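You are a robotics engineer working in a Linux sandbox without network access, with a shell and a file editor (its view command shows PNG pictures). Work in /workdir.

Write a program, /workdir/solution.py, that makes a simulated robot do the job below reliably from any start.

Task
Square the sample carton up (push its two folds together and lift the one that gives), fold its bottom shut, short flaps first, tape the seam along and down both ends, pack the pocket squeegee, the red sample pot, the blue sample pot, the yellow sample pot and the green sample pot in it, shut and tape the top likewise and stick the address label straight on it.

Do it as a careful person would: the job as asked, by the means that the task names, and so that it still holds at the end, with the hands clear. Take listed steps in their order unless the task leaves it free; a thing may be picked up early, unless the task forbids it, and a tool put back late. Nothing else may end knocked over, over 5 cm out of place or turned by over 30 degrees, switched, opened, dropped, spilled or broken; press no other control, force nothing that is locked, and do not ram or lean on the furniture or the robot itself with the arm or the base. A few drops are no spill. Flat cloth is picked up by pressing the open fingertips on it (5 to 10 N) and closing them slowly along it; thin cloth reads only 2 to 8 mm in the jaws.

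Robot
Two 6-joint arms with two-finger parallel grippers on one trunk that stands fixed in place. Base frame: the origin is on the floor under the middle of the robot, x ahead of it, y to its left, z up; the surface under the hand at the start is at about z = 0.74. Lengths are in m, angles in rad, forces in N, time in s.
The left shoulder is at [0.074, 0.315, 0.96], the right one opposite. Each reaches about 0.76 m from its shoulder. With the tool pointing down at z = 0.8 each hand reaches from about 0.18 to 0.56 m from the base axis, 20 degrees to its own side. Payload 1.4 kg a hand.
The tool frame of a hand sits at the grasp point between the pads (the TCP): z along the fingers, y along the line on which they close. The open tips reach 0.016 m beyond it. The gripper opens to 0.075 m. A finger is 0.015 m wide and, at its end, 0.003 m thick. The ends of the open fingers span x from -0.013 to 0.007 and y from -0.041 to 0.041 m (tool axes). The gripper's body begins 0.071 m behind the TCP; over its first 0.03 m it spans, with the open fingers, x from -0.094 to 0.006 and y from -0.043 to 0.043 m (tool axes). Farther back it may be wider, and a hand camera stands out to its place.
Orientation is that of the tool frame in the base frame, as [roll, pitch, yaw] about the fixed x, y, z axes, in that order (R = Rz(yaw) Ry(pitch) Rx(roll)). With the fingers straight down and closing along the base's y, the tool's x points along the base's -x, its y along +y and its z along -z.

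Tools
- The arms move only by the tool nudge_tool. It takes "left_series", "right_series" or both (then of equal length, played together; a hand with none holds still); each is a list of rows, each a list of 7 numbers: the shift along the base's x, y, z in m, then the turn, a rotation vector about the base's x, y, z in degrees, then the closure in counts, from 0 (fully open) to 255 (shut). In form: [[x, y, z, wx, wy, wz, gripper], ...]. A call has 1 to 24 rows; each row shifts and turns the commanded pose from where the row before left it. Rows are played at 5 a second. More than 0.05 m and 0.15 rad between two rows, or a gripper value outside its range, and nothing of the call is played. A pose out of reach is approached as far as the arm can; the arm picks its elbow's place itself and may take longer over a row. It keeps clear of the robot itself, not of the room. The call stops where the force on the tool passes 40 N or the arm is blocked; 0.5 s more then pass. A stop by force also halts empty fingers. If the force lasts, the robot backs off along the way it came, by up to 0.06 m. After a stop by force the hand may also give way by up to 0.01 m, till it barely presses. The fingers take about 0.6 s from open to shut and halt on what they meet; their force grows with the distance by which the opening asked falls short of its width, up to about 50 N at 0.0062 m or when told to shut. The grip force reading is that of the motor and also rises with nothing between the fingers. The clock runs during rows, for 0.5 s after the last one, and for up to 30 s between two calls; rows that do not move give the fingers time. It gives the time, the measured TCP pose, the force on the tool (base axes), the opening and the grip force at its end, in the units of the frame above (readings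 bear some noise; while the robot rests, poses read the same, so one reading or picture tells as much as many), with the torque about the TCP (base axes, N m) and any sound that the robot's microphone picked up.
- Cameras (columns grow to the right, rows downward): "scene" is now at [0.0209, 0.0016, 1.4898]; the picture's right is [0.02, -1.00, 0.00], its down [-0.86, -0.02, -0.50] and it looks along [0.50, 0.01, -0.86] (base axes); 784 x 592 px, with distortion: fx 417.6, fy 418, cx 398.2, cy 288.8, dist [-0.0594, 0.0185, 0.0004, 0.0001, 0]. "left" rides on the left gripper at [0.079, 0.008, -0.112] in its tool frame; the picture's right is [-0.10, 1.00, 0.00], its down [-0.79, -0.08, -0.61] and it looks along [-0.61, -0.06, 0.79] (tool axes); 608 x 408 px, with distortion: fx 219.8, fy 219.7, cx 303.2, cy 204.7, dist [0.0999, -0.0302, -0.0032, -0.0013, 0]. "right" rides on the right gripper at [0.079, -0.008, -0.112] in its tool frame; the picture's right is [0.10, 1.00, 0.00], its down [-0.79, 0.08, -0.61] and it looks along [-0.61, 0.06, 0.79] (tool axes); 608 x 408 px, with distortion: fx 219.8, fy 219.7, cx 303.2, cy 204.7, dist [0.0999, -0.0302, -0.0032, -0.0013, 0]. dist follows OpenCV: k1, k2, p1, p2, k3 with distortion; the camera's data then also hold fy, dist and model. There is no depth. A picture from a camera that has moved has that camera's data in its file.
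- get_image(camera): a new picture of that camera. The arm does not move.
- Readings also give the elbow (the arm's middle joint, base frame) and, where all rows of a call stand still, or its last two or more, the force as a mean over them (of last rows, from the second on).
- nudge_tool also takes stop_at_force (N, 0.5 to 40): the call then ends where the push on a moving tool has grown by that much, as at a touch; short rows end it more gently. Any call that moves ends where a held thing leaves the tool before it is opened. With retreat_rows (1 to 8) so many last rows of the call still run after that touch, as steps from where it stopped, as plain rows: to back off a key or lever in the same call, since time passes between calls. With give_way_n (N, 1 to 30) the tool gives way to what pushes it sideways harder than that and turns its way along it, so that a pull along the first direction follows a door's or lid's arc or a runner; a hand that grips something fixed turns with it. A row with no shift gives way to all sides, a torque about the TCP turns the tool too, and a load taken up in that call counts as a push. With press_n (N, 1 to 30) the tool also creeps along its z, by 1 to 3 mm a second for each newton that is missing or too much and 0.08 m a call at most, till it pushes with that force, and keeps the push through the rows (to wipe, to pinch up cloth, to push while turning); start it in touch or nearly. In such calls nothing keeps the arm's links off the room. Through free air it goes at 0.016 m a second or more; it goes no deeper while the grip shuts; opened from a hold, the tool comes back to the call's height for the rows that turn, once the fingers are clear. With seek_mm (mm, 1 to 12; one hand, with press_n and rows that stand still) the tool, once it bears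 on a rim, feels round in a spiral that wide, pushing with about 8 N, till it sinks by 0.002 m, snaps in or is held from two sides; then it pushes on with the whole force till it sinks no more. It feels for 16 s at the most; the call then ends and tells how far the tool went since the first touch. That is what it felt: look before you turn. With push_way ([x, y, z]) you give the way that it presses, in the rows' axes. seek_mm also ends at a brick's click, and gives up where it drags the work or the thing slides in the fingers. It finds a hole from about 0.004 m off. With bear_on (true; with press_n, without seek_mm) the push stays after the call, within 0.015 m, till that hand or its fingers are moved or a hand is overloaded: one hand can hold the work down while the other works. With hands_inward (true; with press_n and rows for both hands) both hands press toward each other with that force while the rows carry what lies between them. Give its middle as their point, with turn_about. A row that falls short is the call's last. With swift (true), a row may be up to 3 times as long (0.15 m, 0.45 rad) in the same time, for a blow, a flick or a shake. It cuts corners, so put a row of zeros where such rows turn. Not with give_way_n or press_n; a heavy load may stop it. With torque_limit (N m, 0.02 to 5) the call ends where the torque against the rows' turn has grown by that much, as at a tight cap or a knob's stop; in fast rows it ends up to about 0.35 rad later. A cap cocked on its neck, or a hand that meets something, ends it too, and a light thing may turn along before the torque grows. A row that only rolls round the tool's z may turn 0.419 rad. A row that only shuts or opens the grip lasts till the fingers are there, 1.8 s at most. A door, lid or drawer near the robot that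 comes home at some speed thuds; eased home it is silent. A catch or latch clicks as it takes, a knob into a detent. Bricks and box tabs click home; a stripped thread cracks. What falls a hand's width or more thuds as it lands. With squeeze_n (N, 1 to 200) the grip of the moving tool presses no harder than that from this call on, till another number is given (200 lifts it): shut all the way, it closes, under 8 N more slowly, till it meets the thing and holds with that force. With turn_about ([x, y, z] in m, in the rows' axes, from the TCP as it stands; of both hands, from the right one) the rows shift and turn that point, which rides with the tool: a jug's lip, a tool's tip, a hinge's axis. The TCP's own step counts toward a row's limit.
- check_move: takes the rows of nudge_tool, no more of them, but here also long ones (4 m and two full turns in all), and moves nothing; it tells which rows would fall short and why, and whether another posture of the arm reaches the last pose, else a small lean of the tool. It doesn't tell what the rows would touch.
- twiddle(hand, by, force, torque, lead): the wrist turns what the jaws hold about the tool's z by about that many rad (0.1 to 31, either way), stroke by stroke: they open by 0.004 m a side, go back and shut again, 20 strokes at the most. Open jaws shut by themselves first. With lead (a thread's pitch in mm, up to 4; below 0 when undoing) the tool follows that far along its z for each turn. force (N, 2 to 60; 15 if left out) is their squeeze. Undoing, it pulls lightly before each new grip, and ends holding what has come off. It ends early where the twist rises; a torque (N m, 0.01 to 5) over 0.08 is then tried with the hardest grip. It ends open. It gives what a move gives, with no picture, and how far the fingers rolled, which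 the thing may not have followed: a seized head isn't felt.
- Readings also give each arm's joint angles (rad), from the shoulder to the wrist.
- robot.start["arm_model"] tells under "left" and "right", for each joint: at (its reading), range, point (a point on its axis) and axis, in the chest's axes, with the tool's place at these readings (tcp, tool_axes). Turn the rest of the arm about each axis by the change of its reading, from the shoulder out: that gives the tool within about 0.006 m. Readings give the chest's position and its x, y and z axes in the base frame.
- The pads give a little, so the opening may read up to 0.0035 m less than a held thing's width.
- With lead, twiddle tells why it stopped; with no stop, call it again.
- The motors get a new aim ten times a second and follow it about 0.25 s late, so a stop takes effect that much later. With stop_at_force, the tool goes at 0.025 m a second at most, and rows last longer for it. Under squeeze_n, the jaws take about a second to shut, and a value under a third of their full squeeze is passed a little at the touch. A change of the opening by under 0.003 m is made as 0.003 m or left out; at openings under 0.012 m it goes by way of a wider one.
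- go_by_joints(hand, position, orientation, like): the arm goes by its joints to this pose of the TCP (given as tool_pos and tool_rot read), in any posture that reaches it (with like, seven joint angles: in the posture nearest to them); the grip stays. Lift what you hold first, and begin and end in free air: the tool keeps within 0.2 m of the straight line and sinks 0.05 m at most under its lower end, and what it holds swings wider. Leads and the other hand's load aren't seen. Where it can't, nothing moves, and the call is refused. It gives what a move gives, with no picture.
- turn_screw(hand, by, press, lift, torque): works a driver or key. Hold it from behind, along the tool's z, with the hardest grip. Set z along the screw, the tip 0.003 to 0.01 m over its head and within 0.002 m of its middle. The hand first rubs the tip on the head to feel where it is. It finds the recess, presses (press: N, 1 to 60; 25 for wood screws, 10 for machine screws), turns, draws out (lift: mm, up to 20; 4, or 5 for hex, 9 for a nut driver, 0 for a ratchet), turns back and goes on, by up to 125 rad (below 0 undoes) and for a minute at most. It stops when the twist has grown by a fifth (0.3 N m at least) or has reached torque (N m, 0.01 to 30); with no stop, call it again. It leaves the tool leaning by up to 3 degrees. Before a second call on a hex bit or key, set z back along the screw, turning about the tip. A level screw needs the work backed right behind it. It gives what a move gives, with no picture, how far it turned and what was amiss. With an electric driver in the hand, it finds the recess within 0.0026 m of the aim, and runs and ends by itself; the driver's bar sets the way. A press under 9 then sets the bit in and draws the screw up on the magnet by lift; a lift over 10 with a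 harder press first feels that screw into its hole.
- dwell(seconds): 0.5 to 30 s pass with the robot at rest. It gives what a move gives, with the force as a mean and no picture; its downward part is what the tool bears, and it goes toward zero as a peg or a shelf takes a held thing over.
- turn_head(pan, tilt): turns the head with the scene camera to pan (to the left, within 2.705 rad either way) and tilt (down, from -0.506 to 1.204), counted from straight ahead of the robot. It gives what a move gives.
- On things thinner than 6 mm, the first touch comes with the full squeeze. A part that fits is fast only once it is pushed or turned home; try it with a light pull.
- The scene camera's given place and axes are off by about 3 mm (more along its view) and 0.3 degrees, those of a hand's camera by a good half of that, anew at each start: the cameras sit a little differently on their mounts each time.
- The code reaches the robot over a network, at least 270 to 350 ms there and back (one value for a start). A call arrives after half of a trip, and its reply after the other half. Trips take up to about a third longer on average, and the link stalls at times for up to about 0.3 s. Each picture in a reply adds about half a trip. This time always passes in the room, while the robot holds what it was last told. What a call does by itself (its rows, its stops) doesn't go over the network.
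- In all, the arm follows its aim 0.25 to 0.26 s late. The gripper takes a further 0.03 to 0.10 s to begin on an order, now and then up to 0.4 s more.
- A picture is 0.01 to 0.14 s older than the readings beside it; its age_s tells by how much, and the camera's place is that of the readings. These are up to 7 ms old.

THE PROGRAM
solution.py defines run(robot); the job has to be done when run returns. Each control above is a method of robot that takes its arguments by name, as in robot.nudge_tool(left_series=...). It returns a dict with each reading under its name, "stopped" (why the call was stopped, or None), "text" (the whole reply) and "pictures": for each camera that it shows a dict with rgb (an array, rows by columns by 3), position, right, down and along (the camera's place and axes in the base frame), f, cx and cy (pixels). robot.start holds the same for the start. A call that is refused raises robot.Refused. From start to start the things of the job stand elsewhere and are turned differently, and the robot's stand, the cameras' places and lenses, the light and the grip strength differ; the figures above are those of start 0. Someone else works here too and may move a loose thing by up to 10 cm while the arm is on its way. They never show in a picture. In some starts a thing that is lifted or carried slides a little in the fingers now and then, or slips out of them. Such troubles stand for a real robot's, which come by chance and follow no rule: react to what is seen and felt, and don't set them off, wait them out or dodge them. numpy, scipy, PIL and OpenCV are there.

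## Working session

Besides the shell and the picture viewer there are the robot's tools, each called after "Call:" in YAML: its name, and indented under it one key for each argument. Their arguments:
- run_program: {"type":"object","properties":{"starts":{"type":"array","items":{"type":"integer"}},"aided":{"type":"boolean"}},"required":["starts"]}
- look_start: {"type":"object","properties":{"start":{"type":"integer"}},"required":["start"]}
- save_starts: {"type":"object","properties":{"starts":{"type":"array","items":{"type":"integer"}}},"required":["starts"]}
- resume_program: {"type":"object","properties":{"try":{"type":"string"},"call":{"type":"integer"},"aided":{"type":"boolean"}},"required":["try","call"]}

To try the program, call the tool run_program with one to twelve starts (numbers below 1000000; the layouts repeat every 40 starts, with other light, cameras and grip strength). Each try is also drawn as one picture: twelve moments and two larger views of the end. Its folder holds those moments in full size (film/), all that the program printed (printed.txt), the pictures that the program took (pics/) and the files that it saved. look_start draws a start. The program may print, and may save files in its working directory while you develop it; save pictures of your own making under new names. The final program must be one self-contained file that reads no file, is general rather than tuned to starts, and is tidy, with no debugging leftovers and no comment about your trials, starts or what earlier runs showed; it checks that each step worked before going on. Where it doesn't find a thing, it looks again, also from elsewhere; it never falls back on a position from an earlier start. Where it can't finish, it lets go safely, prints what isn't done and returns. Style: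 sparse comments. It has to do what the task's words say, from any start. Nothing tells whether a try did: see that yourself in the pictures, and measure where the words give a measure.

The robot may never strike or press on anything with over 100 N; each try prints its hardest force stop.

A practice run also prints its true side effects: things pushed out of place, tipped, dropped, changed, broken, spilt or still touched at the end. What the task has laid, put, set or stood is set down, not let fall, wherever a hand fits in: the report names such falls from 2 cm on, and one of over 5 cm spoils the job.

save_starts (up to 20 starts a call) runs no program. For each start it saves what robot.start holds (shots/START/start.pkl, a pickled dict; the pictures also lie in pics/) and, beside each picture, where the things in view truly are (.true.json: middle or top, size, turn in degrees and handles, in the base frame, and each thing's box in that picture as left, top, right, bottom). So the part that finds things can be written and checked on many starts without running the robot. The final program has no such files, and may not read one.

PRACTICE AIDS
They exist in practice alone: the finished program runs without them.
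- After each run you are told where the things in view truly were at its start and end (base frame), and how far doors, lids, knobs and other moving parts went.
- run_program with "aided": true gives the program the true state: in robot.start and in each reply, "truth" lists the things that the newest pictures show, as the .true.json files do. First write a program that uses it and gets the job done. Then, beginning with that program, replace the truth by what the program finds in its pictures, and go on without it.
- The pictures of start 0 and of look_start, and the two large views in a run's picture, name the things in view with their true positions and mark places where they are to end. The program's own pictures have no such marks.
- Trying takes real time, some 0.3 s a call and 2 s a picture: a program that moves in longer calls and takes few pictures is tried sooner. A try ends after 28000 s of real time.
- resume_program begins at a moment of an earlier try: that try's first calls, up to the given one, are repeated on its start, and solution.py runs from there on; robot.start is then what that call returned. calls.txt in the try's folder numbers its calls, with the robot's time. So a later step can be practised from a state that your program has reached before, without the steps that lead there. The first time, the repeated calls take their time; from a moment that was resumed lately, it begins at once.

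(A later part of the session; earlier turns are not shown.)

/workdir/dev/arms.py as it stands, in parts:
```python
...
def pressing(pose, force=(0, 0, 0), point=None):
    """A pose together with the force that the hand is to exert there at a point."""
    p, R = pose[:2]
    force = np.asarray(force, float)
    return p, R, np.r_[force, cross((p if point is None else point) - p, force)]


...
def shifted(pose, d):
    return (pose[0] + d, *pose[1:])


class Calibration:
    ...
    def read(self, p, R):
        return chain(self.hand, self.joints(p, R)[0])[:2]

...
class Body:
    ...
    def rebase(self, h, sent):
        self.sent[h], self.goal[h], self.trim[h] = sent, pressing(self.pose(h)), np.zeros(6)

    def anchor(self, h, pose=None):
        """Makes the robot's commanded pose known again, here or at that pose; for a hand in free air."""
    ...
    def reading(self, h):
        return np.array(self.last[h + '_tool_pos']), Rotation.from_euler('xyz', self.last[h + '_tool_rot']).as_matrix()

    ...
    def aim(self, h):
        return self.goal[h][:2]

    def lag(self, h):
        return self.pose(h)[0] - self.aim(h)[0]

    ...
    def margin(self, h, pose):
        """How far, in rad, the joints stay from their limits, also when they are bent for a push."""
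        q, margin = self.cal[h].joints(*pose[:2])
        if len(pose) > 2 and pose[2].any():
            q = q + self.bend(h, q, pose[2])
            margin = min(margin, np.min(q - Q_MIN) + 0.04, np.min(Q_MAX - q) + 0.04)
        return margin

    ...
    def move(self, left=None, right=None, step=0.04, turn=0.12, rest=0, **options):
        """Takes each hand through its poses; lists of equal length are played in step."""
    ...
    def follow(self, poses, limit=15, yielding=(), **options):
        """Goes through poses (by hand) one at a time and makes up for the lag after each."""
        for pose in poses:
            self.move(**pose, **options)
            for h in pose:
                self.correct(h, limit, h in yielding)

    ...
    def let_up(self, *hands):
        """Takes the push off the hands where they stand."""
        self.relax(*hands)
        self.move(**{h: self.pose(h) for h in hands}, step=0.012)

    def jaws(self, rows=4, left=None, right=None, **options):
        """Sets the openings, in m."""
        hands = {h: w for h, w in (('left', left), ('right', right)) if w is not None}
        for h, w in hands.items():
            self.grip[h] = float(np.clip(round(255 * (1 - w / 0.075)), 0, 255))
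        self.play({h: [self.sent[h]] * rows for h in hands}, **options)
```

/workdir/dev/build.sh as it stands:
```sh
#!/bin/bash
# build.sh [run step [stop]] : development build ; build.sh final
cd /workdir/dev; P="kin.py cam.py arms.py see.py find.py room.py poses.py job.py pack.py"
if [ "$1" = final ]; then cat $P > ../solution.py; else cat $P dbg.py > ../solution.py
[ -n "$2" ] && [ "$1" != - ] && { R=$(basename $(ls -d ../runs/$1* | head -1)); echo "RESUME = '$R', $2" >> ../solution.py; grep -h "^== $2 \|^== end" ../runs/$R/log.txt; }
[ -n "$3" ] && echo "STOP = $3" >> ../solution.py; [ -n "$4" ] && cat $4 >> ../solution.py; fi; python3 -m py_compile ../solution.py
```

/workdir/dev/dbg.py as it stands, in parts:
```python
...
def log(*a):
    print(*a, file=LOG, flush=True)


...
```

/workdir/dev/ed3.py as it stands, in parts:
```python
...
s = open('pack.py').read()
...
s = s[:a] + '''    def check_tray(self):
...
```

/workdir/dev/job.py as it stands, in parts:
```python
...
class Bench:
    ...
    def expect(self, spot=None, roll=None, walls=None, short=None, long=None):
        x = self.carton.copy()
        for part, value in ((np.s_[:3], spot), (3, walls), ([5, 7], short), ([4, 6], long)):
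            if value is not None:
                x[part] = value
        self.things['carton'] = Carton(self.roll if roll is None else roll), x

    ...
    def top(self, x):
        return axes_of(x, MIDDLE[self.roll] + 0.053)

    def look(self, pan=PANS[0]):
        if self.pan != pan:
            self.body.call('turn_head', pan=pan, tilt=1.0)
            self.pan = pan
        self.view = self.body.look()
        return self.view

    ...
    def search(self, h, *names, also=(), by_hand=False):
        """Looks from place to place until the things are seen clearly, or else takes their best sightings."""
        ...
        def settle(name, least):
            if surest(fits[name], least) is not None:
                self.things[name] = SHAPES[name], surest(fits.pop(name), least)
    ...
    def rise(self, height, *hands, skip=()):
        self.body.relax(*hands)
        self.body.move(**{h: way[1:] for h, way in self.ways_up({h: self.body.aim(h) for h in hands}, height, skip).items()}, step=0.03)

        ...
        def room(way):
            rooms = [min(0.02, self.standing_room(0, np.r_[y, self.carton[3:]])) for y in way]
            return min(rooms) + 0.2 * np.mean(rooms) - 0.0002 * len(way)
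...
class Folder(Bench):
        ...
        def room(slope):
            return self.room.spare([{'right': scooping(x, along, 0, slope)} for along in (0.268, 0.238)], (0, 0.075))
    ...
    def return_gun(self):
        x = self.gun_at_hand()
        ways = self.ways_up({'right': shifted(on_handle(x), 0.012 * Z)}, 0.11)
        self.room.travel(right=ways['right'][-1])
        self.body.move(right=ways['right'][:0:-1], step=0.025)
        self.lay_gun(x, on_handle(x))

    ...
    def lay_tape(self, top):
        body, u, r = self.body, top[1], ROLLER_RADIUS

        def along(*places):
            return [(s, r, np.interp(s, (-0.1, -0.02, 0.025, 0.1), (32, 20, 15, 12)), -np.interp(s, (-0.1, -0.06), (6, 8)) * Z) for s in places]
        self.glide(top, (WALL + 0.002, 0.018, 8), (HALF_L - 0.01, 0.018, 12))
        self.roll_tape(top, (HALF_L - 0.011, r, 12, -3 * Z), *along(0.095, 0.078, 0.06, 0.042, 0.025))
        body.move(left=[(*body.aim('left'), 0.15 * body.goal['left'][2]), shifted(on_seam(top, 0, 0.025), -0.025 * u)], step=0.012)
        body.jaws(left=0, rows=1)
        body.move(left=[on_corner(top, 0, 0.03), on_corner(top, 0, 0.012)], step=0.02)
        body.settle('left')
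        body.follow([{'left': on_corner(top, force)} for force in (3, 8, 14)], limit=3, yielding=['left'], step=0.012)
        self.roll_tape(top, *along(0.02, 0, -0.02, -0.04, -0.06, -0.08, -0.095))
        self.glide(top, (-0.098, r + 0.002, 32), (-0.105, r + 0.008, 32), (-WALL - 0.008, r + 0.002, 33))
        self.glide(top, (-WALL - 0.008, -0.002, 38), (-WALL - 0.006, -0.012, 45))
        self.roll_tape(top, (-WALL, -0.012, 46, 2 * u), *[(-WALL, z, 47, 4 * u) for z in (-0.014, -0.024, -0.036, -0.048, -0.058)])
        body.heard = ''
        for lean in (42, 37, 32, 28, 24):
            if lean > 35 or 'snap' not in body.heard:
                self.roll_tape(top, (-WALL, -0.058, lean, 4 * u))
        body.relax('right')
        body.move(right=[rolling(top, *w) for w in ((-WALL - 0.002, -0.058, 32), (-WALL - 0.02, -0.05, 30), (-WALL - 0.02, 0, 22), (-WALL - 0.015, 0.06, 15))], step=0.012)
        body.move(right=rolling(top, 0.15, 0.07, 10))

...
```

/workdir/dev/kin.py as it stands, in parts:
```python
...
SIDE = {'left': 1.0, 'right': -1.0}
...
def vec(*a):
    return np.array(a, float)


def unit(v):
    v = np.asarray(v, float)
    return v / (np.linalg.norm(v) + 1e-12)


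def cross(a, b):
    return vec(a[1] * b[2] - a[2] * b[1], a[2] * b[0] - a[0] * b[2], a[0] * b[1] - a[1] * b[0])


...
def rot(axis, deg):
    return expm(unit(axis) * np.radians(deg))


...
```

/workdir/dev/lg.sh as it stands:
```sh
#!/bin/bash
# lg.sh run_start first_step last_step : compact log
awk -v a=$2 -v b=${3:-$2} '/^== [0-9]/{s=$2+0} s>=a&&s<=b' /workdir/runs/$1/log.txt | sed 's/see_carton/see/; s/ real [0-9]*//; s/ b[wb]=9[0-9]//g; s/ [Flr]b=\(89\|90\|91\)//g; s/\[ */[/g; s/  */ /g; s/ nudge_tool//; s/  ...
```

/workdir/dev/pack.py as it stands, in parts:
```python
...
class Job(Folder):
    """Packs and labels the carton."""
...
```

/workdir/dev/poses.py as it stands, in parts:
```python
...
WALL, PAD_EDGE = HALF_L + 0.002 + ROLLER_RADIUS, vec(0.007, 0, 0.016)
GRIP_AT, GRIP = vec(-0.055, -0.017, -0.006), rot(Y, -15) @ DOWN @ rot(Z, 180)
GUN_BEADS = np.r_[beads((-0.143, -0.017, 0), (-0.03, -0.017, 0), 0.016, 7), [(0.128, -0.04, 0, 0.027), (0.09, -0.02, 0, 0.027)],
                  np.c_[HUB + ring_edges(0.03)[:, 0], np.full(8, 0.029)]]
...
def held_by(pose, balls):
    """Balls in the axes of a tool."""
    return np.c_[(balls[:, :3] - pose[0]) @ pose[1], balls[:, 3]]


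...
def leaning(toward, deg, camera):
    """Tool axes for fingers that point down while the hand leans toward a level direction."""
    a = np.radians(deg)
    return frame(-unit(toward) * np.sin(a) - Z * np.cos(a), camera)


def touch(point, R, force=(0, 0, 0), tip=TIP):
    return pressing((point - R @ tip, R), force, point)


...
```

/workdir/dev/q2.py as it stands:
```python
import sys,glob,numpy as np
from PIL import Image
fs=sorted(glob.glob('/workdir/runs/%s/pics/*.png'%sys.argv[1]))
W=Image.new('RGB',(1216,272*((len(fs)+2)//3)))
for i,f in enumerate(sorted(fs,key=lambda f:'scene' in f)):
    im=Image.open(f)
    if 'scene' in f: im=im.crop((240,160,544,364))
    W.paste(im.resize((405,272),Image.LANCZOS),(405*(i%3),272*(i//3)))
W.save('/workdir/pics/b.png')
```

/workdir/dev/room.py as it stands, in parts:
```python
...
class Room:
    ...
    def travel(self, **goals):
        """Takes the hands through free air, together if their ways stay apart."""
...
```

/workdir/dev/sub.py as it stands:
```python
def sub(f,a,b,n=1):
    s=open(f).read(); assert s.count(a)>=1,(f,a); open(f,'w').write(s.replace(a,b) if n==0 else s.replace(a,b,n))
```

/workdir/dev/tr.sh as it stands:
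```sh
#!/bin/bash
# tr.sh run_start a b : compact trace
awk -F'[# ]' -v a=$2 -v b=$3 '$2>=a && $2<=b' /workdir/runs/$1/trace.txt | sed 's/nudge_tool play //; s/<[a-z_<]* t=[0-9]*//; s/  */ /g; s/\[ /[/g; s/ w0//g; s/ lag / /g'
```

View /workdir/pics/b.png

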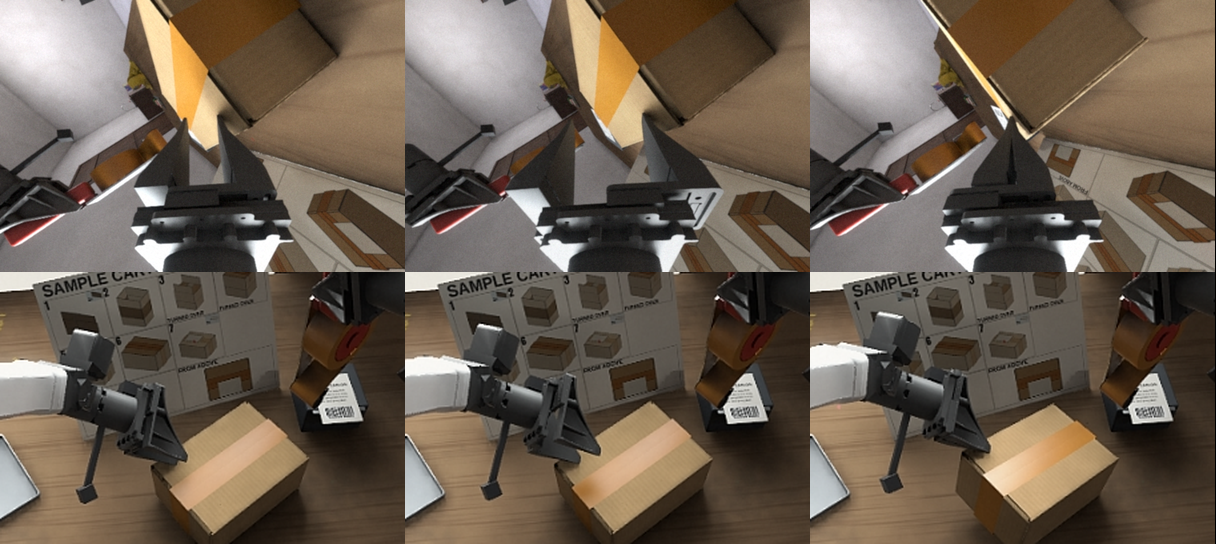

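```bash
cd /workdir/dev; cat > x1.py <<'E'


def _test(job):
    b = job.body
    for h in SIDE:
        b.rebase(h, b.reading(h))
    b.grip.update(left=255.0, right=255.0)
    job.expect(long=90); job.things.pop('gun'); job.room.held['right'] = held_by((GRIP_AT, GRIP), GUN_BEADS)
    job.return_gun(); b.anchor('right')
    c, u, w = job.top(job.carton)
    def hold(force, z): return touch(c - 0.03 * u + 0.02 * w + z * Z, leaning(u, 45, u), -force * Z, PAD_EDGE)
    b.jaws(right=0.07)
    job.room.travel(right=hold(0, 0.06)); b.move(right=hold(0, 0.012)); b.settle('right')
    b.follow([{'right': hold(f, 0)} for f in (3, 8, 12)], limit=3, yielding=['right'], step=0.012)
    b.look('scene')
    p, R = b.aim('left')
    for f in (2, 4, 6, 8, 10, 12):
        b.move(left=pressing((p, R), f * Z), step=0.012)
        if b.lag('left')[2] > 0.02: break
    b.look('left'); b.look('scene')


Job.see_carton = lambda job, **k: None
Job.steps = lambda job: [('t', lambda: _test(job))] * 16
E
./build.sh 099_start121 15 16 x1.py
```

```text
== 15 tape the top call 710 t=1589 real 1989
```

Call:
resume_program:
  try: "099_start121"
  call: 789
  aided: false

```text
start 121: the program ran to its end; ended at 1774 s after 28 calls; force stops 0; side effects: parcel back top is still touched; parcel front top is still touched; picture: runs/102_start121/film.png
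truly, at the start (base frame, m): sample carton middle [0.386, 0.077, 0.742], turned -105.0 degrees; pocket squeegee middle [0.378, 0.477, 0.755], turned -144.0 degrees; sample carton inside top [0.343, 0.089, 0.818], turned -105.0 degrees; red sample pot middle [0.457, 0.433, 0.765], turned -159.0 degrees; blue sample pot middle [0.385, 0.387, 0.765], turned -150.0 degrees; yellow sample pot middle [0.503, 0.362, 0.765], turned -141.0 degrees; green sample pot middle [0.431, 0.315, 0.765], turned -132.0 degrees; address label middle [0.534, -0.3, 0.815], turned -90.0 degrees; sample carton back bottom flap middle [0.262, -0.045, 0.751], turned to 0.0 degrees (shut 90.0, open 0.0); sample carton front bottom flap middle [0.3, 0.1, 0.742], turned to 0.0 degrees (shut 90.0, open 0.0); sample carton back wall middle [0.348, -0.068, 0.751], turned to 178.0 degrees (shut 90.0, open 0.0); sample carton left bottom flap middle [0.311, 0.128, 0.748], turned to 0.0 degrees (shut 90.0, open 0.0); sample carton left wall middle [0.394, 0.106, 0.748], turned to 2.0 degrees (shut 90.0, open 0.0); goods tray middle [0.421, 0.41, 0.746], turned -147.0 degrees; sample carton back top flap middle [0.434, -0.09, 0.751], turned to 0.0 degrees (shut 90.0, open 0.0); sample carton front top flap middle [0.472, 0.055, 0.742], turned to 0.0 degrees (shut 90.0, open 0.0)
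truly, at the end (base frame, m): sample carton middle [0.461, -0.046, 0.793], turned -55.0 degrees; yellow sample pot middle [0.481, -0.123, 0.768], turned 167.0 degrees; address label middle [0.534, -0.3, 0.815], turned -90.0 degrees; sample carton front top flap middle [0.43, -0.068, 0.843], turned to 90.2 degrees (shut 90.0, open 0.0); sample carton left top flap middle [0.359, -0.033, 0.838], turned to 91.2 degrees (shut 90.0, open 0.0); sample carton back top flap middle [0.367, -0.112, 0.843], turned to 90.2 degrees (shut 90.0, open 0.0); sample carton left wall middle [0.337, -0.002, 0.793], turned to 89.7 degrees (shut 90.0, open 0.0); sample carton right top flap middle [0.438, -0.146, 0.839], turned to 89.9 degrees (shut 90.0, open 0.0); sample carton back wall middle [0.336, -0.134, 0.792], turned to 90.3 degrees (shut 90.0, open 0.0); leaflet middle [0.672, 0.007, 0.873], turned -76.0 degrees; label feeder middle [0.56, -0.3, 0.777], turned -90.0 degrees; red tape gun middle [0.413, -0.471, 0.769], turned 34.0 degrees; goods tray middle [0.421, 0.41, 0.746], turned -147.0 degrees
truly, parts that move: sample carton back bottom flap turns from 90 (shut) to 0 (open) degrees: 0 at the start, 0 to 0 on the way, 0 at the end; sample carton front bottom flap turns from 90 (shut) to 0 (open) degrees: 0 at the start, 0 to 0 on the way, 0 at the end; sample carton back wall turns from 90 (shut) to 0 (open) degrees: 178 at the start, 90.3 to 178 on the way, 90.3 at the end; sample carton left bottom flap turns from 90 (shut) to 0 (open) degrees: 0 at the start, 0 to 0 on the way, 0 at the end; sample carton left wall turns from 90 (shut) to 0 (open) degrees: 2 at the start, 2 to 89.7 on the way, 89.7 at the end; sample carton back top flap turns from 90 (shut) to 0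 (open) degrees: 0 at the start, 0 to 90.3 on the way, 90.2 at the end; sample carton front top flap turns from 90 (shut) to 0 (open) degrees: 0 at the start, 0 to 90.3 on the way, 90.2 at the end; sample carton left top flap turns from 90 (shut) to 0 (open) degrees: 91.3 at the start, 91.2 to 91.3 on the way, 91.2 at the end
```

```bash
cd /workdir/dev; tail -5 ../runs/102_start121/log.txt; ./tr.sh 102_start121 724 900 | cut -c1-130; python3 q2.py 102_start121
```

```text
== 15 t call 710 t=1729 real 5
  !! #724 attempt right margin 0.01 at 44/45 j4
== end call 738 t=1773 real 97
#724 attempt t=1761 | l [405 12 855] [0 0 0] 0d F [1 0 1] | r [414 -58 922] [10 1 0] 3d F [-9 -2 -2] w70 
#725 attempt t=1762 | l [405 12 855] [0 0 0] 0d F [-1 0 0] | r [405 -62 876] [1 -2 2] 0d F [1 0 1] w70 
#726 attempt t=1763 | l [405 12 855] [0 0 0] 0d F [0 1 1] | r [403 -59 874] [0 0 0] 0d F [1 -1 1] w70 
#727 attempt t=1764 | l [405 12 855] [0 0 0] 0d F [2 1 1] | r [403 -60 862] [-1 -1 0] 1d F [-5 -2 4] w70 
#728 attempt t=1765 | l [405 12 855] [0 0 0] 0d F [1 0 0] | r [405 -61 861] [1 -2 -1] 1d F [5 1 8] w70 
#729 attempt t=1766 | l [405 12 855] [0 0 0] 0d F [1 0 0] | r [405 -61 860] [1 -2 -2] 1d F [0 -1 12] w70 
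#731 attempt t=1768 | l [406 12 856] [1 1 0] 0d F [-4 1 -3] | r [405 -61 860] [1 -2 -2] 1d F [0 -1 13] w70 
#732 attempt t=1769 | l [406 12 856] [1 0 1] 0d F [1 0 -4] | r [405 -61 860] [1 -2 -2] 1d F [-1 0 12] w70 
#733 attempt t=1770 | l [406 13 857] [2 1 2] 0d F [6 0 -5] | r [404 -61 860] [1 -1 -2] 1d F [-1 0 11] w70 
#734 attempt t=1771 | l [406 12 857] [1 0 2] 0d F [2 0 -8] | r [404 -61 860] [1 -1 -2] 1d F [0 0 12] w70 
#735 attempt t=1772 | l [406 12 858] [1 1 2] 0d F [3 0 -11] | r [404 -61 860] [1 -1 -2] 1d F [0 0 12] w70 
#736 attempt t=1773 | l [405 12 858] [1 0 2] 1d F [1 0 -12] | r [404 -61 861] [1 -1 -2] 0d F [1 0 12] w70 
```

View /workdir/pics/b.png

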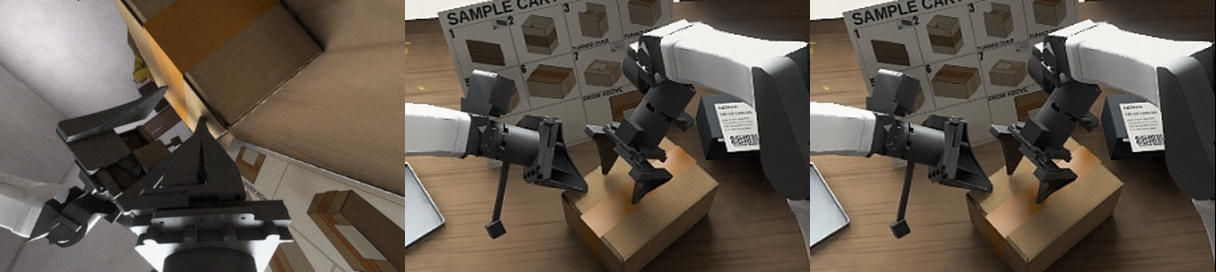

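```bash
cd /workdir/dev; python3 - <<'E'
from sub import sub
sub('x1.py',"""        b.move(left=pressing((p, R), f * Z), step=0.012)
        if b.lag('left')[2] > 0.02: break
""","""        n = unit(-R[:, 2] * vec(1, 1, 0))
        b.move(left=pressing((p, R), f * n), right=touch(c - 0.03 * u + 0.02 * w, leaning(u, 45, u), -12 * Z - 0.5 * f * n, PAD_EDGE), step=0.012)
        if b.lag('left') @ n > 0.05: break
    b.look('left'); b.look('scene')
    b.let_up('left'); job.rise(0.05, 'left')
""")
E
./build.sh 099_start121 15 16 x1.py
```

```text
== 15 tape the top call 710 t=1589 real 1989
```

Call:
resume_program:
  try: "099_start121"
  call: 789
  aided: false

```text
start 121: the program ran to its end; ended at 1778 s after 33 calls; force stops 0; side effects: parcel back top is still touched; parcel front top is still touched; picture: runs/103_start121/film.png
truly, at the start (base frame, m): sample carton middle [0.386, 0.077, 0.742], turned -105.0 degrees; pocket squeegee middle [0.378, 0.477, 0.755], turned -144.0 degrees; sample carton inside top [0.343, 0.089, 0.818], turned -105.0 degrees; red sample pot middle [0.457, 0.433, 0.765], turned -159.0 degrees; blue sample pot middle [0.385, 0.387, 0.765], turned -150.0 degrees; yellow sample pot middle [0.503, 0.362, 0.765], turned -141.0 degrees; green sample pot middle [0.431, 0.315, 0.765], turned -132.0 degrees; address label middle [0.534, -0.3, 0.815], turned -90.0 degrees; sample carton back bottom flap middle [0.262, -0.045, 0.751], turned to 0.0 degrees (shut 90.0, open 0.0); sample carton front bottom flap middle [0.3, 0.1, 0.742], turned to 0.0 degrees (shut 90.0, open 0.0); sample carton back wall middle [0.348, -0.068, 0.751], turned to 178.0 degrees (shut 90.0, open 0.0); sample carton left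 bottom flap middle [0.311, 0.128, 0.748], turned to 0.0 degrees (shut 90.0, open 0.0); sample carton left wall middle [0.394, 0.106, 0.748], turned to 2.0 degrees (shut 90.0, open 0.0); goods tray middle [0.421, 0.41, 0.746], turned -147.0 degrees; sample carton back top flap middle [0.434, -0.09, 0.751], turned to 0.0 degrees (shut 90.0, open 0.0); sample carton front top flap middle [0.472, 0.055, 0.742], turned to 0.0 degrees (shut 90.0, open 0.0)
truly, at the end (base frame, m): sample carton middle [0.457, -0.041, 0.792], turned -54.0 degrees; yellow sample pot middle [0.478, -0.118, 0.768], turned 168.0 degrees; address label middle [0.534, -0.3, 0.815], turned -90.0 degrees; sample carton front top flap middle [0.426, -0.064, 0.843], turned to 90.2 degrees (shut 90.0, open 0.0); sample carton left top flap middle [0.354, -0.031, 0.838], turned to 91.2 degrees (shut 90.0, open 0.0); sample carton back top flap middle [0.364, -0.11, 0.843], turned to 90.3 degrees (shut 90.0, open 0.0); sample carton right top flap middle [0.435, -0.142, 0.839], turned to 90.0 degrees (shut 90.0, open 0.0); sample carton left wall middle [0.331, -0.001, 0.792], turned to 89.7 degrees (shut 90.0, open 0.0); sample carton back wall middle [0.333, -0.132, 0.792], turned to 90.3 degrees (shut 90.0, open 0.0); leaflet middle [0.672, 0.007, 0.873], turned -76.0 degrees; label feeder middle [0.56, -0.3, 0.777], turned -90.0 degrees; red tape gun middle [0.408, -0.474, 0.769], turned 33.0 degrees; goods tray middle [0.421, 0.41, 0.746], turned -147.0 degrees
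truly, parts that move: sample carton back bottom flap turns from 90 (shut) to 0 (open) degrees: 0 at the start, 0 to 0 on the way, 0 at the end; sample carton front bottom flap turns from 90 (shut) to 0 (open) degrees: 0 at the start, 0 to 0 on the way, 0 at the end; sample carton back wall turns from 90 (shut) to 0 (open) degrees: 178 at the start, 90.3 to 178 on the way, 90.3 at the end; sample carton left bottom flap turns from 90 (shut) to 0 (open) degrees: 0 at the start, 0 to 0 on the way, 0 at the end; sample carton left wall turns from 90 (shut) to 0 (open) degrees: 2 at the start, 2 to 89.7 on the way, 89.7 at the end; sample carton back top flap turns from 90 (shut) to 0 (open) degrees: 0 at the start, 0 to 90.3 on the way, 90.3 at the end; sample carton front top flap turns from 90 (shut) to 0 (open) degrees: 0 at the start, 0 to 90.3 on the way, 90.2 at the end; sample carton left top flap turns from 90 (shut) to 0 (open) degrees: 91.3 at the start, 91.2 to 91.3 on the way, 91.2 at the end
```

```bash
cd /workdir/dev; ./tr.sh 103_start121 729 900 | cut -c1-130; python3 q2.py 103_start121
```

```text
#729 attempt t=1766 | l [405 12 855] [0 0 0] 0d F [2 0 0] | r [406 -60 861] [2 -1 -1] 1d F [2 1 8] w70 
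#730 attempt t=1767 | l [405 12 855] [0 0 0] 0d F [2 0 0] | r [406 -61 860] [2 -1 -2] 1d F [1 0 12] w70 
#732 attempt t=1769 | l [406 14 855] [2 2 -1] 0d F [-3 -2 0] | r [406 -62 861] [2 -2 -1] 1d F [3 2 12] w70 
#733 attempt t=1770 | l [407 14 855] [2 2 -1] 0d F [1 -3 0] | r [405 -62 860] [1 -2 -2] 1d F [-2 -2 12] w70 
#734 attempt t=1771 | l [407 14 855] [2 3 -1] 0d F [2 -4 0] | r [406 -63 860] [2 -4 -2] 1d F [3 2 13] w69 
#735 attempt t=1772 | l [407 14 855] [2 3 -1] 1d F [5 -7 -1] | r [406 -64 860] [2 -5 -2] 1d F [3 3 13] w69 
#736 attempt t=1773 | l [407 15 854] [2 3 -2] 1d F [0 -8 1] | r [406 -65 860] [2 -5 -2] 1d F [-2 2 13] w69 
#737 attempt t=1774 | l [408 15 854] [3 4 -2] 1d F [-2 -10 0] | r [406 -65 860] [2 -5 -2] 1d F [2 6 12] w69 
#740 attempt t=1776 | l [406 13 855] [-1 -2 2] 1d F [-3 0 0] | r [406 -65 860] [2 -5 -2] 1d F [3 4 13] w69 
#741 rise | l [401 16 859] [-6 1 -45] 6d F [0 -6 -14] | r [402 -62 860] [-2 -2 -2] 1d F [0 5 13] w70 
```

View /workdir/pics/b.png

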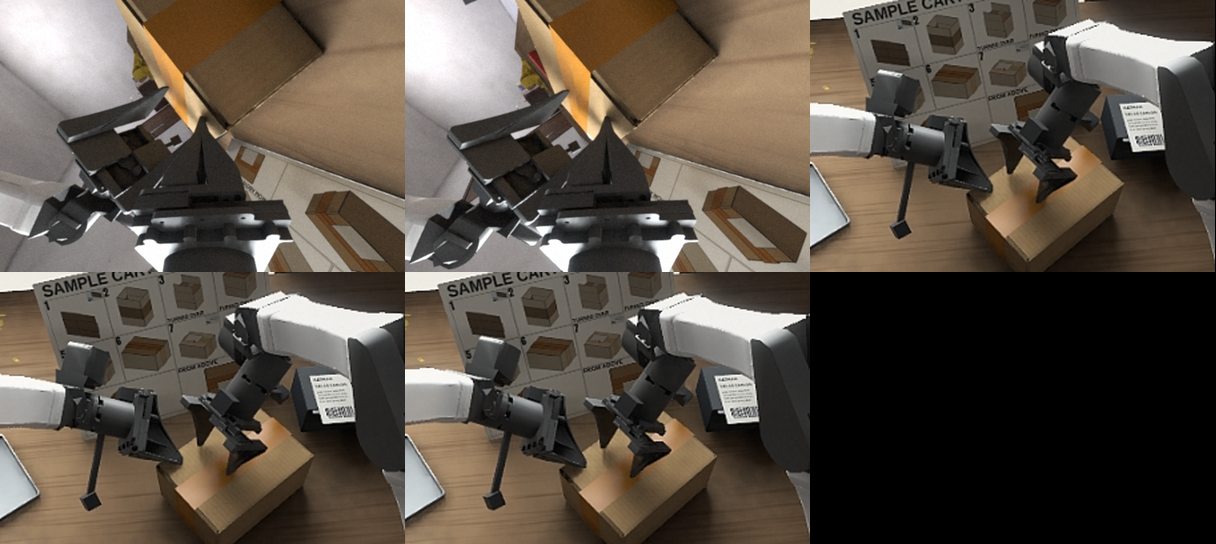

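```bash
cd /workdir/dev; cat > q3.py <<'E'
import glob,re,sys,numpy as np,collections
def parse(l,h):
    m=re.search(r'\| %s \[\s*([-\d\s]+)\] lag \[\s*([-\d\s]+)\] (\d+)d F \[\s*([-\d\s]+)\]'%h,l)
    return None if not m else [np.array(m.group(i).split(),int) for i in (1,2,4)]
out={True:[],False:[]}
for f in sorted(glob.glob('/workdir/runs/%s/trace.txt'%(sys.argv[1] if len(sys.argv)>1 else '0[7-9]*'))):
    L=open(f).read().split('\n')
    for i,l in enumerate(L):
        if 'rise<tape' in l:
            seq=[parse(k,'l') for k in L[i-24:i-1]]
            P=np.array([s[0] for s in seq]); F=np.array([s[2] for s in seq])
            out[bool(P[0,2]>900)].append((float(np.linalg.norm(P[:,:2]-P[0,:2],axis=1).max().round(1)),int(P[:,2].max()-P[0,2]),int(P[:,2].min()-P[0,2]),float(F[:,2].mean().round(1)),f.split('/')[3]))
for k,v in out.items():
    if not v: continue
    print('bottom' if k else 'top',len(v))
    for j,n in enumerate(('slide','up','down','Fz')): print('  ',n,np.percentile([x[j] for x in v],[0,10,50,90,100]))
    print(sorted(v)[-3:], [x for x in v if '121' in x[4]])
E
python3 q3.py
```

```text
bottom 87
   slide [0.  0.  1.  2.2 4.5]
   up [0. 0. 0. 0. 1.]
   down [-5. -2.  0.  0.  0.]
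   Fz [12.7 13.4 14.  14.6 14.9]
[(2.8, 0, -1, 14.7, '070_start57'), (3.2, 0, -2, 13.6, '083_start96'), (4.5, 0, -4, 13.7, '098_start119')] [(1.0, 0, -1, 13.8, '099_start121')]
top 75
   slide [0.  0.  1.  1.4 2.2]
   up [0. 0. 0. 0. 1.]
   down [-4. -2.  0.  0.  0.]
   Fz [12.5  13.14 13.9  14.4  14.9 ]
[(1.4, 1, 0, 13.9, '080_start59'), (2.2, 0, -3, 12.9, '070_start57'), (2.2, 0, -1, 14.0, '083_start90')] [(0.0, 0, 0, 14.0, '099_start121')]
```

```bash
cd /workdir/dev; python3 - <<'E'
from sub import sub
sub('job.py',"for force in (3, 8, 14)], limit=3, yielding=['left']","for force in (3, 6, 7)], limit=3, yielding=['left']")
E
./build.sh 098_start119 5 6
```

```text
== 5 tape the bottom call 258 t=629 real 610
== end call 855 t=1865 real 1992
```

Call:
resume_program:
  try: "098_start119"
  call: 258
  aided: true

```text
start 119: the program ran to its end; ended at 1914 s after 693 calls; force stops 0; side effects: none; picture: runs/104_start119/film.png
truly, at the start (base frame, m): sample carton middle [0.466, -0.115, 0.742], turned -61.0 degrees; pocket squeegee middle [0.49, 0.309, 0.755], turned -154.0 degrees; sample carton inside top [0.427, -0.136, 0.818], turned -61.0 degrees; red sample pot middle [0.561, 0.253, 0.765], turned -169.0 degrees; blue sample pot middle [0.481, 0.219, 0.765], turned -160.0 degrees; yellow sample pot middle [0.594, 0.174, 0.765], turned -151.0 degrees; green sample pot middle [0.515, 0.141, 0.765], turned -142.0 degrees; address label middle [0.584, -0.442, 0.815], turned -79.0 degrees; sample carton back bottom flap middle [0.461, -0.289, 0.751], turned to 0.0 degrees (shut 90.0, open 0.0); sample carton right bottom flap middle [0.479, -0.313, 0.744], turned to -0.0 degrees (shut 90.0, open 0.0); red tape gun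 middle [0.488, -0.62, 0.769], turned 20.0 degrees; goods tray middle [0.521, 0.236, 0.746], turned -157.0 degrees; label feeder middle [0.61, -0.437, 0.777], turned -79.0 degrees; sample carton front bottom flap middle [0.388, -0.158, 0.742], turned to 0.0 degrees (shut 90.0, open 0.0); sample carton back wall middle [0.539, -0.245, 0.751], turned to 178.0 degrees (shut 90.0, open 0.0); sample carton left bottom flap middle [0.377, -0.13, 0.748], turned to 0.0 degrees (shut 90.0, open 0.0)
truly, at the end (base frame, m): sample carton middle [0.466, -0.156, 0.866], turned -26.0 degrees; pocket squeegee middle [0.49, 0.309, 0.755], turned -154.0 degrees; sample carton inside top [0.5, -0.087, 0.911], turned -26.0 degrees; red sample pot middle [0.561, 0.253, 0.765], turned -169.0 degrees; blue sample pot middle [0.481, 0.219, 0.765], turned -160.0 degrees; yellow sample pot middle [0.594, 0.174, 0.765], turned -151.0 degrees; green sample pot middle [0.515, 0.141, 0.765], turned -142.0 degrees; address label middle [0.584, -0.442, 0.815], turned -79.0 degrees; red tape gun middle [0.503, -0.623, 0.769], turned 25.0 degrees; label feeder middle [0.61, -0.437, 0.777], turned -79.0 degrees; goods tray middle [0.521, 0.236, 0.746], turned -157.0 degrees
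truly, parts that move: sample carton back bottom flap turns from 90 (shut) to 0 (open) degrees: 0 at the start, -1.8 to 90.4 on the way, 90.3 at the end; sample carton right bottom flap turns from 90 (shut) to 0 (open) degrees: -0 at the start, -0 to 149.1 on the way, 90.6 at the end; sample carton front bottom flap turns from 90 (shut) to 0 (open) degrees: 0 at the start, -1.5 to 90.4 on the way, 90.3 at the end; sample carton back wall turns from 90 (shut) to 0 (open) degrees: 178 at the start, 45 to 178 on the way, 91.2 at the end; sample carton left bottom flap turns from 90 (shut) to 0 (open) degrees: 0 at the start, 0 to 149.8 on the way, 90.8 at the end; sample carton left wall turns from 90 (shut) to 0 (open) degrees: 2 at the start, 2 to 135 on the way, 88.8 at the end; sample carton left top flap turns from 90 (shut) to 0 (open) degrees: 0 at the start, 0 to 0 on the way, -0 at the end; sample carton front top flap turns from 90 (shut) to 0 (open) degrees: 0 at the start, -5.3 to 2.8 on the way, 0.4 at the end
```

```bash
cd /workdir/dev; W=140 ./lg.sh 104_start119 5 5; python3 q3.py '104*'; ./tr.sh 104_start119 300 345 | cut -c1-125 | tail -32
```

```text
== 5 tape the bottom call 259 t=630
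 arranged [428 -131 -50.4] need 20 stand 27 clamp 15
 search gun [491 -614 22.9] err [3 6 2.9]
 #270 hover gun [481 -617 20.8] err [-7 3 0.8] 1.09
 #274 see [428 -131 -50.4 88.0 53 88 53 88] 0.83 | T 
 #287 see [431 -129 -50.5 88.0 90 88 90 88] 0.92 | T bt=3 lw=89
 #331 ['heard: snap']
 #349 see [443 -129 -44.3 88.0 90 88 90 88] 0.82 | T
 taped 1.0
 taped 0.1
 arranged [443 -129 -44.3] need 18 stand 34 clamp -37
 search gun [503 -614 24.7] err [4 6 2.7]
 #360 hover gun [493 -618 22.5] err [-6 2 0.5] 1.08
 #364 see [443 -129 -44.3 88.0 90 88 90 88] 0.79 | T 
 #378 see [447 -132 -44.4 88.0 90 88 90 88] 0.86 | T bt=2 lw=89
 #423 ['heard: snap']
 #441 see [459 -130 -38.0 88.0 90 88 90 88] 0.81 | T
 taped 1.0
 taped 0.1
 ** #441 TROUBLE the tape does not lie on the seam tape<attempt
 #442 see [457 -129 -37.9 88.0 82 88 85 88] 0.78 | T
 arranged [457 -129 -37.9] need 16 stand 41 clamp -76
 search gun [504 -612 25.4] err [4 6 2.4]
 #452 hover gun [494 -615 23.2] err [-6 3 0.2] 1.06
 #456 see [458 -129 -37.9 88.0 82 88 85 88] 0.75 | T 
 #470 see [464 -131 -38.6 88.0 90 88 90 88] 0.84 | T bt=2 lw=89
 #521 ['heard: snap']
 #537 see [477 -128 -31.9 88.0 90 88 90 88] 0.83 | T
 taped 1.0
 taped 0.0
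 arranged [477 -128 -31.9] need 15 stand 51 clamp -147
 search gun [502 -612 25.1] err [3 7 3.1]
 #548 hover gun [493 -617 23.0] err [-6 2 1.0] 1.08
 #552 see [477 -128 -31.9 88.0 90 88 90 88] 0.81 | T 
 #565 see [481 -126 -32.1 88.0 90 88 90 88] 0.87 | T bt=2 lw=89
 #612 ['heard: snap']
 #629 see [491 -124 -27.5 88.0 90 88 90 88] 0.82 | T
 taped 1.0
 taped 0.0
 ** #629 TROUBLE the tape does not lie on the seam tape<attempt
 #630 see [492 -125 -27.8 88.0 97 88 102 88] 0.83 | T
 arranged [492 -125 -27.8] need 15 stand 59 clamp -197
 search gun [503 -613 24.8] err [4 7 2.8]
 #641 hover gun [494 -616 22.9] err [-5 4 0.9] 1.08
 #645 see [492 -125 -27.6 88.0 97 88 102 88] 0.81 | T 
 #659 see [494 -126 -26.4 88.0 90 88 90 88] 0.98 | T bt=2 lw=89
 !! #661 start_tape<tape<attempt right margin -0.35 at 29/30 j3
 #706 ['heard: snap']
 !! #708 lay_tape<tape<attempt right margin -0.33 at 0/1 j3
 !! #712 return_gun<tape<attempt right margin 0.00 at 0/30 j3
 #723 see [505 -119 -21.7 88.0 90 88 90 88] 0.80 | T
 taped 1.0
 taped 0.0
 arranged [505 -119 -21.7] need -0 stand 65 clamp -249
 search gun [500 -612 25.2] err [3 6 3.2]
 #734 hover gun [491 -616 23.1] err [-6 2 1.1] 1.07
 #738 see [504 -119 -21.6 88.0 90 88 90 88] 0.82 | T 
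 #751 see [508 -116 -22.1 88.0 90 88 90 88] 1.02 | T [510 -120 866] 65.8 bt=2 lw=89
 !! #753 start_tape<tape<attempt right margin -0.73 at 29/30 j3
 !! #762 roll_tape<start_tape<tape right margin 0.02 at 0/1 j3
 !! #763 start_tape<tape<attempt right margin -0.03 at 0/1 j3
 !! #764 glide<start_tape<tape right margin -0.11 at 0/1 j3
 !! #765 glide<start_tape<tape right margin -0.11 at 0/1 j3
 !! #766 glide<start_tape<tape right margin -0.11 at 0/1 j3
 !! #767 glide<start_tape<tape right margin -0.33 at 0/1 j3
 !! #768 glide<start_tape<tape right margin -0.33 at 0/1 j3
 !! #769 glide<start_tape<tape right margin -0.33 at 0/1 j3
 !! #770 roll_tape<start_tape<tape right margin -0.17 at 0/1 j3
 ** #770 TROUBLE the tape gun lost its way on the carton roll_tape<start_tape<tape<attempt
 !! #771 let_go<attempt right margin 0.02 at 0/1 j3
 !! #772 rise<let_go<attempt right margin -0.15 at 1/3 j3
 !! #774 return_gun<lay_down<let_go right margin 0.00 at 0/29 j3
 #786 see [486 -93 -27.3 88.0 83 88 97 88] 0.82 | T
 arranged [486 -93 -27.3] need 15 stand 55 clamp -182
 search gun [503 -620 23.0] err [3 6 3.0]
 #798 hover gun [494 -624 20.9] err [-6 2 0.9] 1.06
 #802 see [485 -92 -27.1 88.0 83 88 97 88] 0.76 | T 
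 #815 see [492 -90 -27.9 88.0 90 88 90 88] 0.91 | T bt=2 lw=89
 !! #817 start_tape<tape<attempt right margin -0.18 at 29/30 j3
 #861 ['heard: snap']
 !! #863 lay_tape<tape<attempt right margin -0.17 at 0/1 j3
 !! #867 return_gun<tape<attempt right margin 0.00 at 0/30 j3
 #878 see [499 -87 -23.4 88.0 90 88 90 88] 0.80 | T 
 taped 1.0
 taped 0.0
 arranged [499 -87 -23.4] need 15 stand 62 clamp -227
 search gun [502 -614 25.4] err [3 6 2.4]
 #887 hover gun [493 -618 23.4] err [-6 2 0.4] 1.07
 #891 see [500 -86 -23.3 88.0 90 88 90 88] 0.81 | T 
 #904 see [506 -81 -23.4 88.0 90 88 90 88] 0.91 | T bt=3 lw=89
 !! #906 start_tape<tape<attempt right margin -0.58 at 28/29 j3
 !! #928 roll_tape<start_tape<tape right margin 0.02 at 0/1 j3
 ** #936 TROUBLE the tape gun lost its way on the carton roll_tape<start_tape<tape<attempt
Traceback (most recent call last):
 File "solution.py", line 2825, in run
 job.attempt(step)
 ~~~~~~~~~~~^^^^^^
 File "solution.py", line 2622, in attempt
 return step()
 File "solution.py", line 2251, in tape
 self.lay_tape(self.start_tape(self.top(self.see()), brace))
 ~~~~~~~~~~~~~~~^^^^^^^^^^^^^^^^^^^^^^^^^^^^^^^^^^^^
 File "solution.py", line 2203, in start_tape
 self.roll_tape(top, (WALL, -0.056, lean, -2 * u))
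 ~~~~~~~~~~~~~~^^^^^^^^^^^^^^^^^^^^^^^^^^^^^^^^^^^
 File "solution.py", line 2194, in roll_tape
 raise Trouble('the tape gun lost its way on the carton')
<run_path>.Trouble: the tape gun lost its way on the carton

bottom 6
   slide [2.   2.   2.9  3.85 4.5 ]
   up [0.  0.  0.5 1.  1. ]
   down [-2. -1.  0.  0.  0.]
   Fz [6.9  7.   7.25 7.6  7.8 ]
[(3.0, 0, 0, 7.8, '104_start119'), (3.2, 0, 0, 7.4, '104_start119'), (4.5, 1, 0, 7.1, '104_start119')] []
#314 roll_tape | l [427 -26 924] [-4 1 -4] 2d F [0 0 9] | r [434 -124 1131] [0 0 4] 1d F [-1 -1 5] w22 
#315 roll_tape | l [426 -26 924] [-4 1 -4] 2d F [-1 2 9] | r [417 -102 1130] [0 2 5] 1d F [1 -1 5] w22 RIP
#316 roll_tape | l [426 -26 924] [-4 1 -4] 2d F [-1 0 8] | r [399 -82 1129] [0 0 5] 0d F [2 1 7] w22 RIP
#317 roll_tape | l [426 -26 924] [-4 1 -4] 2d F [-1 2 7] | r [381 -60 1127] [1 -1 5] 1d F [2 0 7] w22 
#318 roll_tape | l [426 -26 924] [-4 1 -4] 2d F [-1 1 8] | r [360 -37 1125] [-1 -1 6] 0d F [0 -1 4] w22 RIP
#319 roll_tape | l [426 -26 924] [-4 1 -4] 2d F [0 0 7] | r [342 -14 1121] [0 -1 5] 1d F [0 -2 5] w22 RIP
#320 roll_tape | l [426 -26 924] [-4 1 -4] 2d F [-1 1 7] | r [328 6 1119] [0 1 6] 0d F [1 2 6] w22 RIP
#321 glide | l [426 -26 924] [-4 1 -4] 2d F [-2 1 8] | r [301 34 1109] [-2 -1 -4] 0d F [-1 -7 -9] w22 
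#322 glide | l [426 -26 924] [-4 1 -4] 2d F [-1 0 8] | r [302 35 1114] [-1 0 1] 0d F [0 0 -6] w22 
#323 glide | l [426 -26 924] [-4 1 -4] 2d F [-1 1 7] | r [281 62 1067] [-1 1 0] 1d F [0 -3 -4] w22 
#324 glide | l [426 -26 924] [-4 1 -4] 2d F [0 1 7] | r [283 60 1067] [1 -1 0] 1d F [1 3 -4] w22 
#325 roll_tape | l [426 -26 924] [-4 1 -4] 2d F [-2 0 7] | r [284 57 1064] [0 -1 -1] 1d F [-1 3 -3] w22 
#326 roll_tape | l [429 -27 925] [-2 1 -4] 1d F [-1 0 6] | r [285 54 1059] [3 -6 -2] 2d F [-1 2 -2] w22 
#327 roll_tape | l [429 -27 925] [-2 1 -4] 1d F [-1 0 7] | r [286 52 1051] [4 -8 0] 1d F [-2 2 -2] w22 
#328 roll_tape | l [429 -27 925] [-2 1 -4] 1d F [0 0 8] | r [289 52 1039] [7 -8 1] 0d F [-3 6 -2] w22 
#329 roll_tape | l [429 -27 925] [-2 1 -4] 1d F [-1 -1 7] | r [289 51 1026] [7 -9 -1] 0d F [-4 -2 -4] w22 
#330 roll_tape | l [429 -27 925] [-2 1 -4] 1d F [-1 -1 8] | r [289 52 1017] [7 -8 0] 0d F [-2 2 -3] w22 
#331 roll_tape | l [429 -27 925] [-2 1 -4] 1d F [0 -1 6] | r [297 42 1023] [6 -7 -4] 1d F [-2 4 -6] w22 
#332 roll_tape | l [429 -27 925] [-2 1 -4] 1d F [0 0 7] | r [306 31 1040] [6 -7 5] 1d F [-2 0 -6] w22 
#333 lay_tape | l [429 -27 925] [-2 1 -4] 1d F [-1 1 7] | r [335 -5 1170] [-2 1 -5] 0d F [-1 0 -7] w22 
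#334 lay_tape | l [429 -27 924] [-2 1 -4] 1d F [-2 0 6] | r [527 -240 1183] [-2 0 -3] 1d F [-7 2 -11] w22 
#335 tape | l [430 -26 928] [1 1 3] 1d F [-1 0 0] | r [528 -239 1183] [-2 1 -3] 0d F [-2 1 -5] w22 
#336 rise | l [428 -24 990] [-1 2 -4] 1d F [-1 1 -1] | r [528 -239 1183] [-2 1 -3] 0d F [-2 1 -6] w22 
#337 return_gun | l [428 -25 990] [-1 2 -4] 1d F [-1 -1 -1] | r [522 -482 1053] [75 169 168] 100d F [-9 7 -9] w22 
#338 return_gun | l [428 -25 990] [-1 2 -4] 1d F [0 0 -1] | r [445 -651 883] [-2 0 -2] 1d F [6 -7 -4] w22 
#339 return_gun | l [428 -25 990] [-1 2 -4] 1d F [-1 0 0] | r [445 -650 803] [-3 1 0] 1d F [-4 5 -4] w22 
#340 lay_gun | l [428 -25 990] [-1 2 -4] 1d F [0 0 -1] | r [445 -651 776] [-3 0 1] 0d F [0 0 -4] w22 
#341 lay_gun | l [428 -25 990] [-1 2 -4] 1d F [0 -1 -1] | r [445 -649 773] [-2 1 -2] 1d F [-2 3 -3] w22 
#342 lay_gun | l [428 -25 990] [-1 2 -4] 1d F [0 -1 -1] | r [447 -652 774] [0 -1 -1] 0d F [-1 1 -4] w22 
#343 lay_gun | l [428 -25 990] [-1 2 -4] 1d F [0 0 0] | r [449 -651 764] [1 -1 1] 0d F [-7 9 -2] w22 
#344 lay_gun | l [428 -25 990] [-1 2 -4] 1d F [0 1 -1] | r [447 -653 762] [0 -3 -1] 1d F [-7 9 2] w22 
#345 lay_gun | l [428 -25 990] [-1 2 -4] 1d F [-1 -1 -1] | r [449 -653 763] [2 -2 0] 0d F [-1 2 1] w60 
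```

```bash
cd /workdir/dev; cat > q4.py <<'E'
import glob,re,sys,numpy as np
out={5:[],15:[]}
for f in sorted(glob.glob('/workdir/runs/%s/log.txt'%(sys.argv[1] if len(sys.argv)>1 else '0[7-9]*'))):
    T=open(f).read()
    for st in (5,15):
        m=re.search(r'== %d .*?\n(.*?)taped ([\d.]+)\n\s*taped ([\d.]+)'%st,T,re.S)
        if not m or '**' in m.group(1) or '\n== ' in m.group(1): continue
        S=re.findall(r'#(\d+) see_carton \[([-\d. ]+)\]',m.group(1))
        S=[(int(n),np.array(v.split(),float)) for n,v in S]
        k=int(np.argmax(np.diff([n for n,_ in S])))
        d=S[k+1][1]-S[k][1]
        out[st].append((float(d[2].round(1)),float(np.hypot(*d[:2]).round()),float(m.group(3)),f.split('/')[3]))
for st,v in out.items():
    if not v: continue
    print(st,len(v),[np.percentile([x[j] for x in v],[0,10,50,90,98]).round(2) for j in range(3)]); print(sorted(v)[-5:]); print(sorted(v,key=lambda x:x[2])[:4])
E
python3 q4.py
```

```text
5 82 [array([-0.9 , -0.1 ,  0.5 ,  3.45,  5.45]), array([ 0.  ,  1.  ,  2.  ,  8.  , 15.76]), array([0.  , 0.82, 1.  , 1.  , 1.  ])]
[(4.8, 10.0, 1.0, '083_start97'), (4.9, 4.0, 0.7, '071_start62'), (5.3, 11.0, 1.0, '076_start72'), (5.7, 11.0, 1.0, '095_start100'), (8.1, 17.0, 1.0, '083_start89')]
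[(0.6, 1.0, 0.0, '080_start64'), (0.1, 4.0, 0.3, '080_start40'), (4.5, 17.0, 0.4, '099_start122'), (0.5, 0.0, 0.5, '076_start67')]
15 68 [array([-22.8 ,   0.  ,   0.3 ,   0.73,   1.  ]), array([0., 0., 1., 1., 2.]), array([0.5, 0.8, 1. , 1. , 1. ])]
[(0.9, 0.0, 1.0, '076_start70'), (0.9, 1.0, 1.0, '099_start122'), (1.0, 1.0, 0.8, '076_start69'), (1.0, 1.0, 1.0, '070_start53'), (1.3, 1.0, 0.9, '095_start133')]
[(0.1, 1.0, 0.5, '083_start88'), (0.5, 0.0, 0.5, '097_start116'), (0.6, 1.0, 0.6, '080_start77'), (0.7, 1.0, 0.6, '098_start118')]
```

```bash
cd /workdir/dev; python3 - <<'E'
from sub import sub
sub('job.py',"for force in (3, 6, 7)], limit=3, yielding=['left']","for force in (3, 8, 10.5 if self.packed else 14)], limit=3, yielding=['left']")
E
cat > x1.py <<'E'


def _test(job):
    b = job.body
    for h in SIDE:
        b.rebase(h, b.reading(h))
    b.grip.update(left=255.0, right=255.0)
    p, R = b.aim('left'); tip = vec(0.004, 0, 0.016); point = p + R @ tip
    side = unit(cross(R[:, 2], -Z))
    for name, axis, deg in (('steeper', side, 35), ('roll+', R[:, 2], 35), ('roll-', R[:, 2], -35), ('flatter', side, -20)):
        way = [touch(point, rot(axis, deg * s) @ R, -2 * Z, tip) for s in (0, .25, .5, .75, 1)]
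        log(name, 'margin', b.margin('left', way[-1]))
        if b.margin('left', way[-1]) < 0.03: continue
        b.move(left=way, step=0.012)
        b.move(left=shifted(way[-1][:2], 0.035 * Z), step=0.012)
        log(name, b.lag('left'), b.last['left_force'])
        if b.lag('left')[2] > -0.009: break
        b.move(left=way[::-1], step=0.012)
    b.look('left'); b.look('scene')


Job.see_carton = lambda job, **k: None
Job.steps = lambda job: [('t', lambda: _test(job))] * 16
E
./build.sh 099_start121 15 16 x1.py
```

```text
== 15 tape the top call 710 t=1589 real 1989
```

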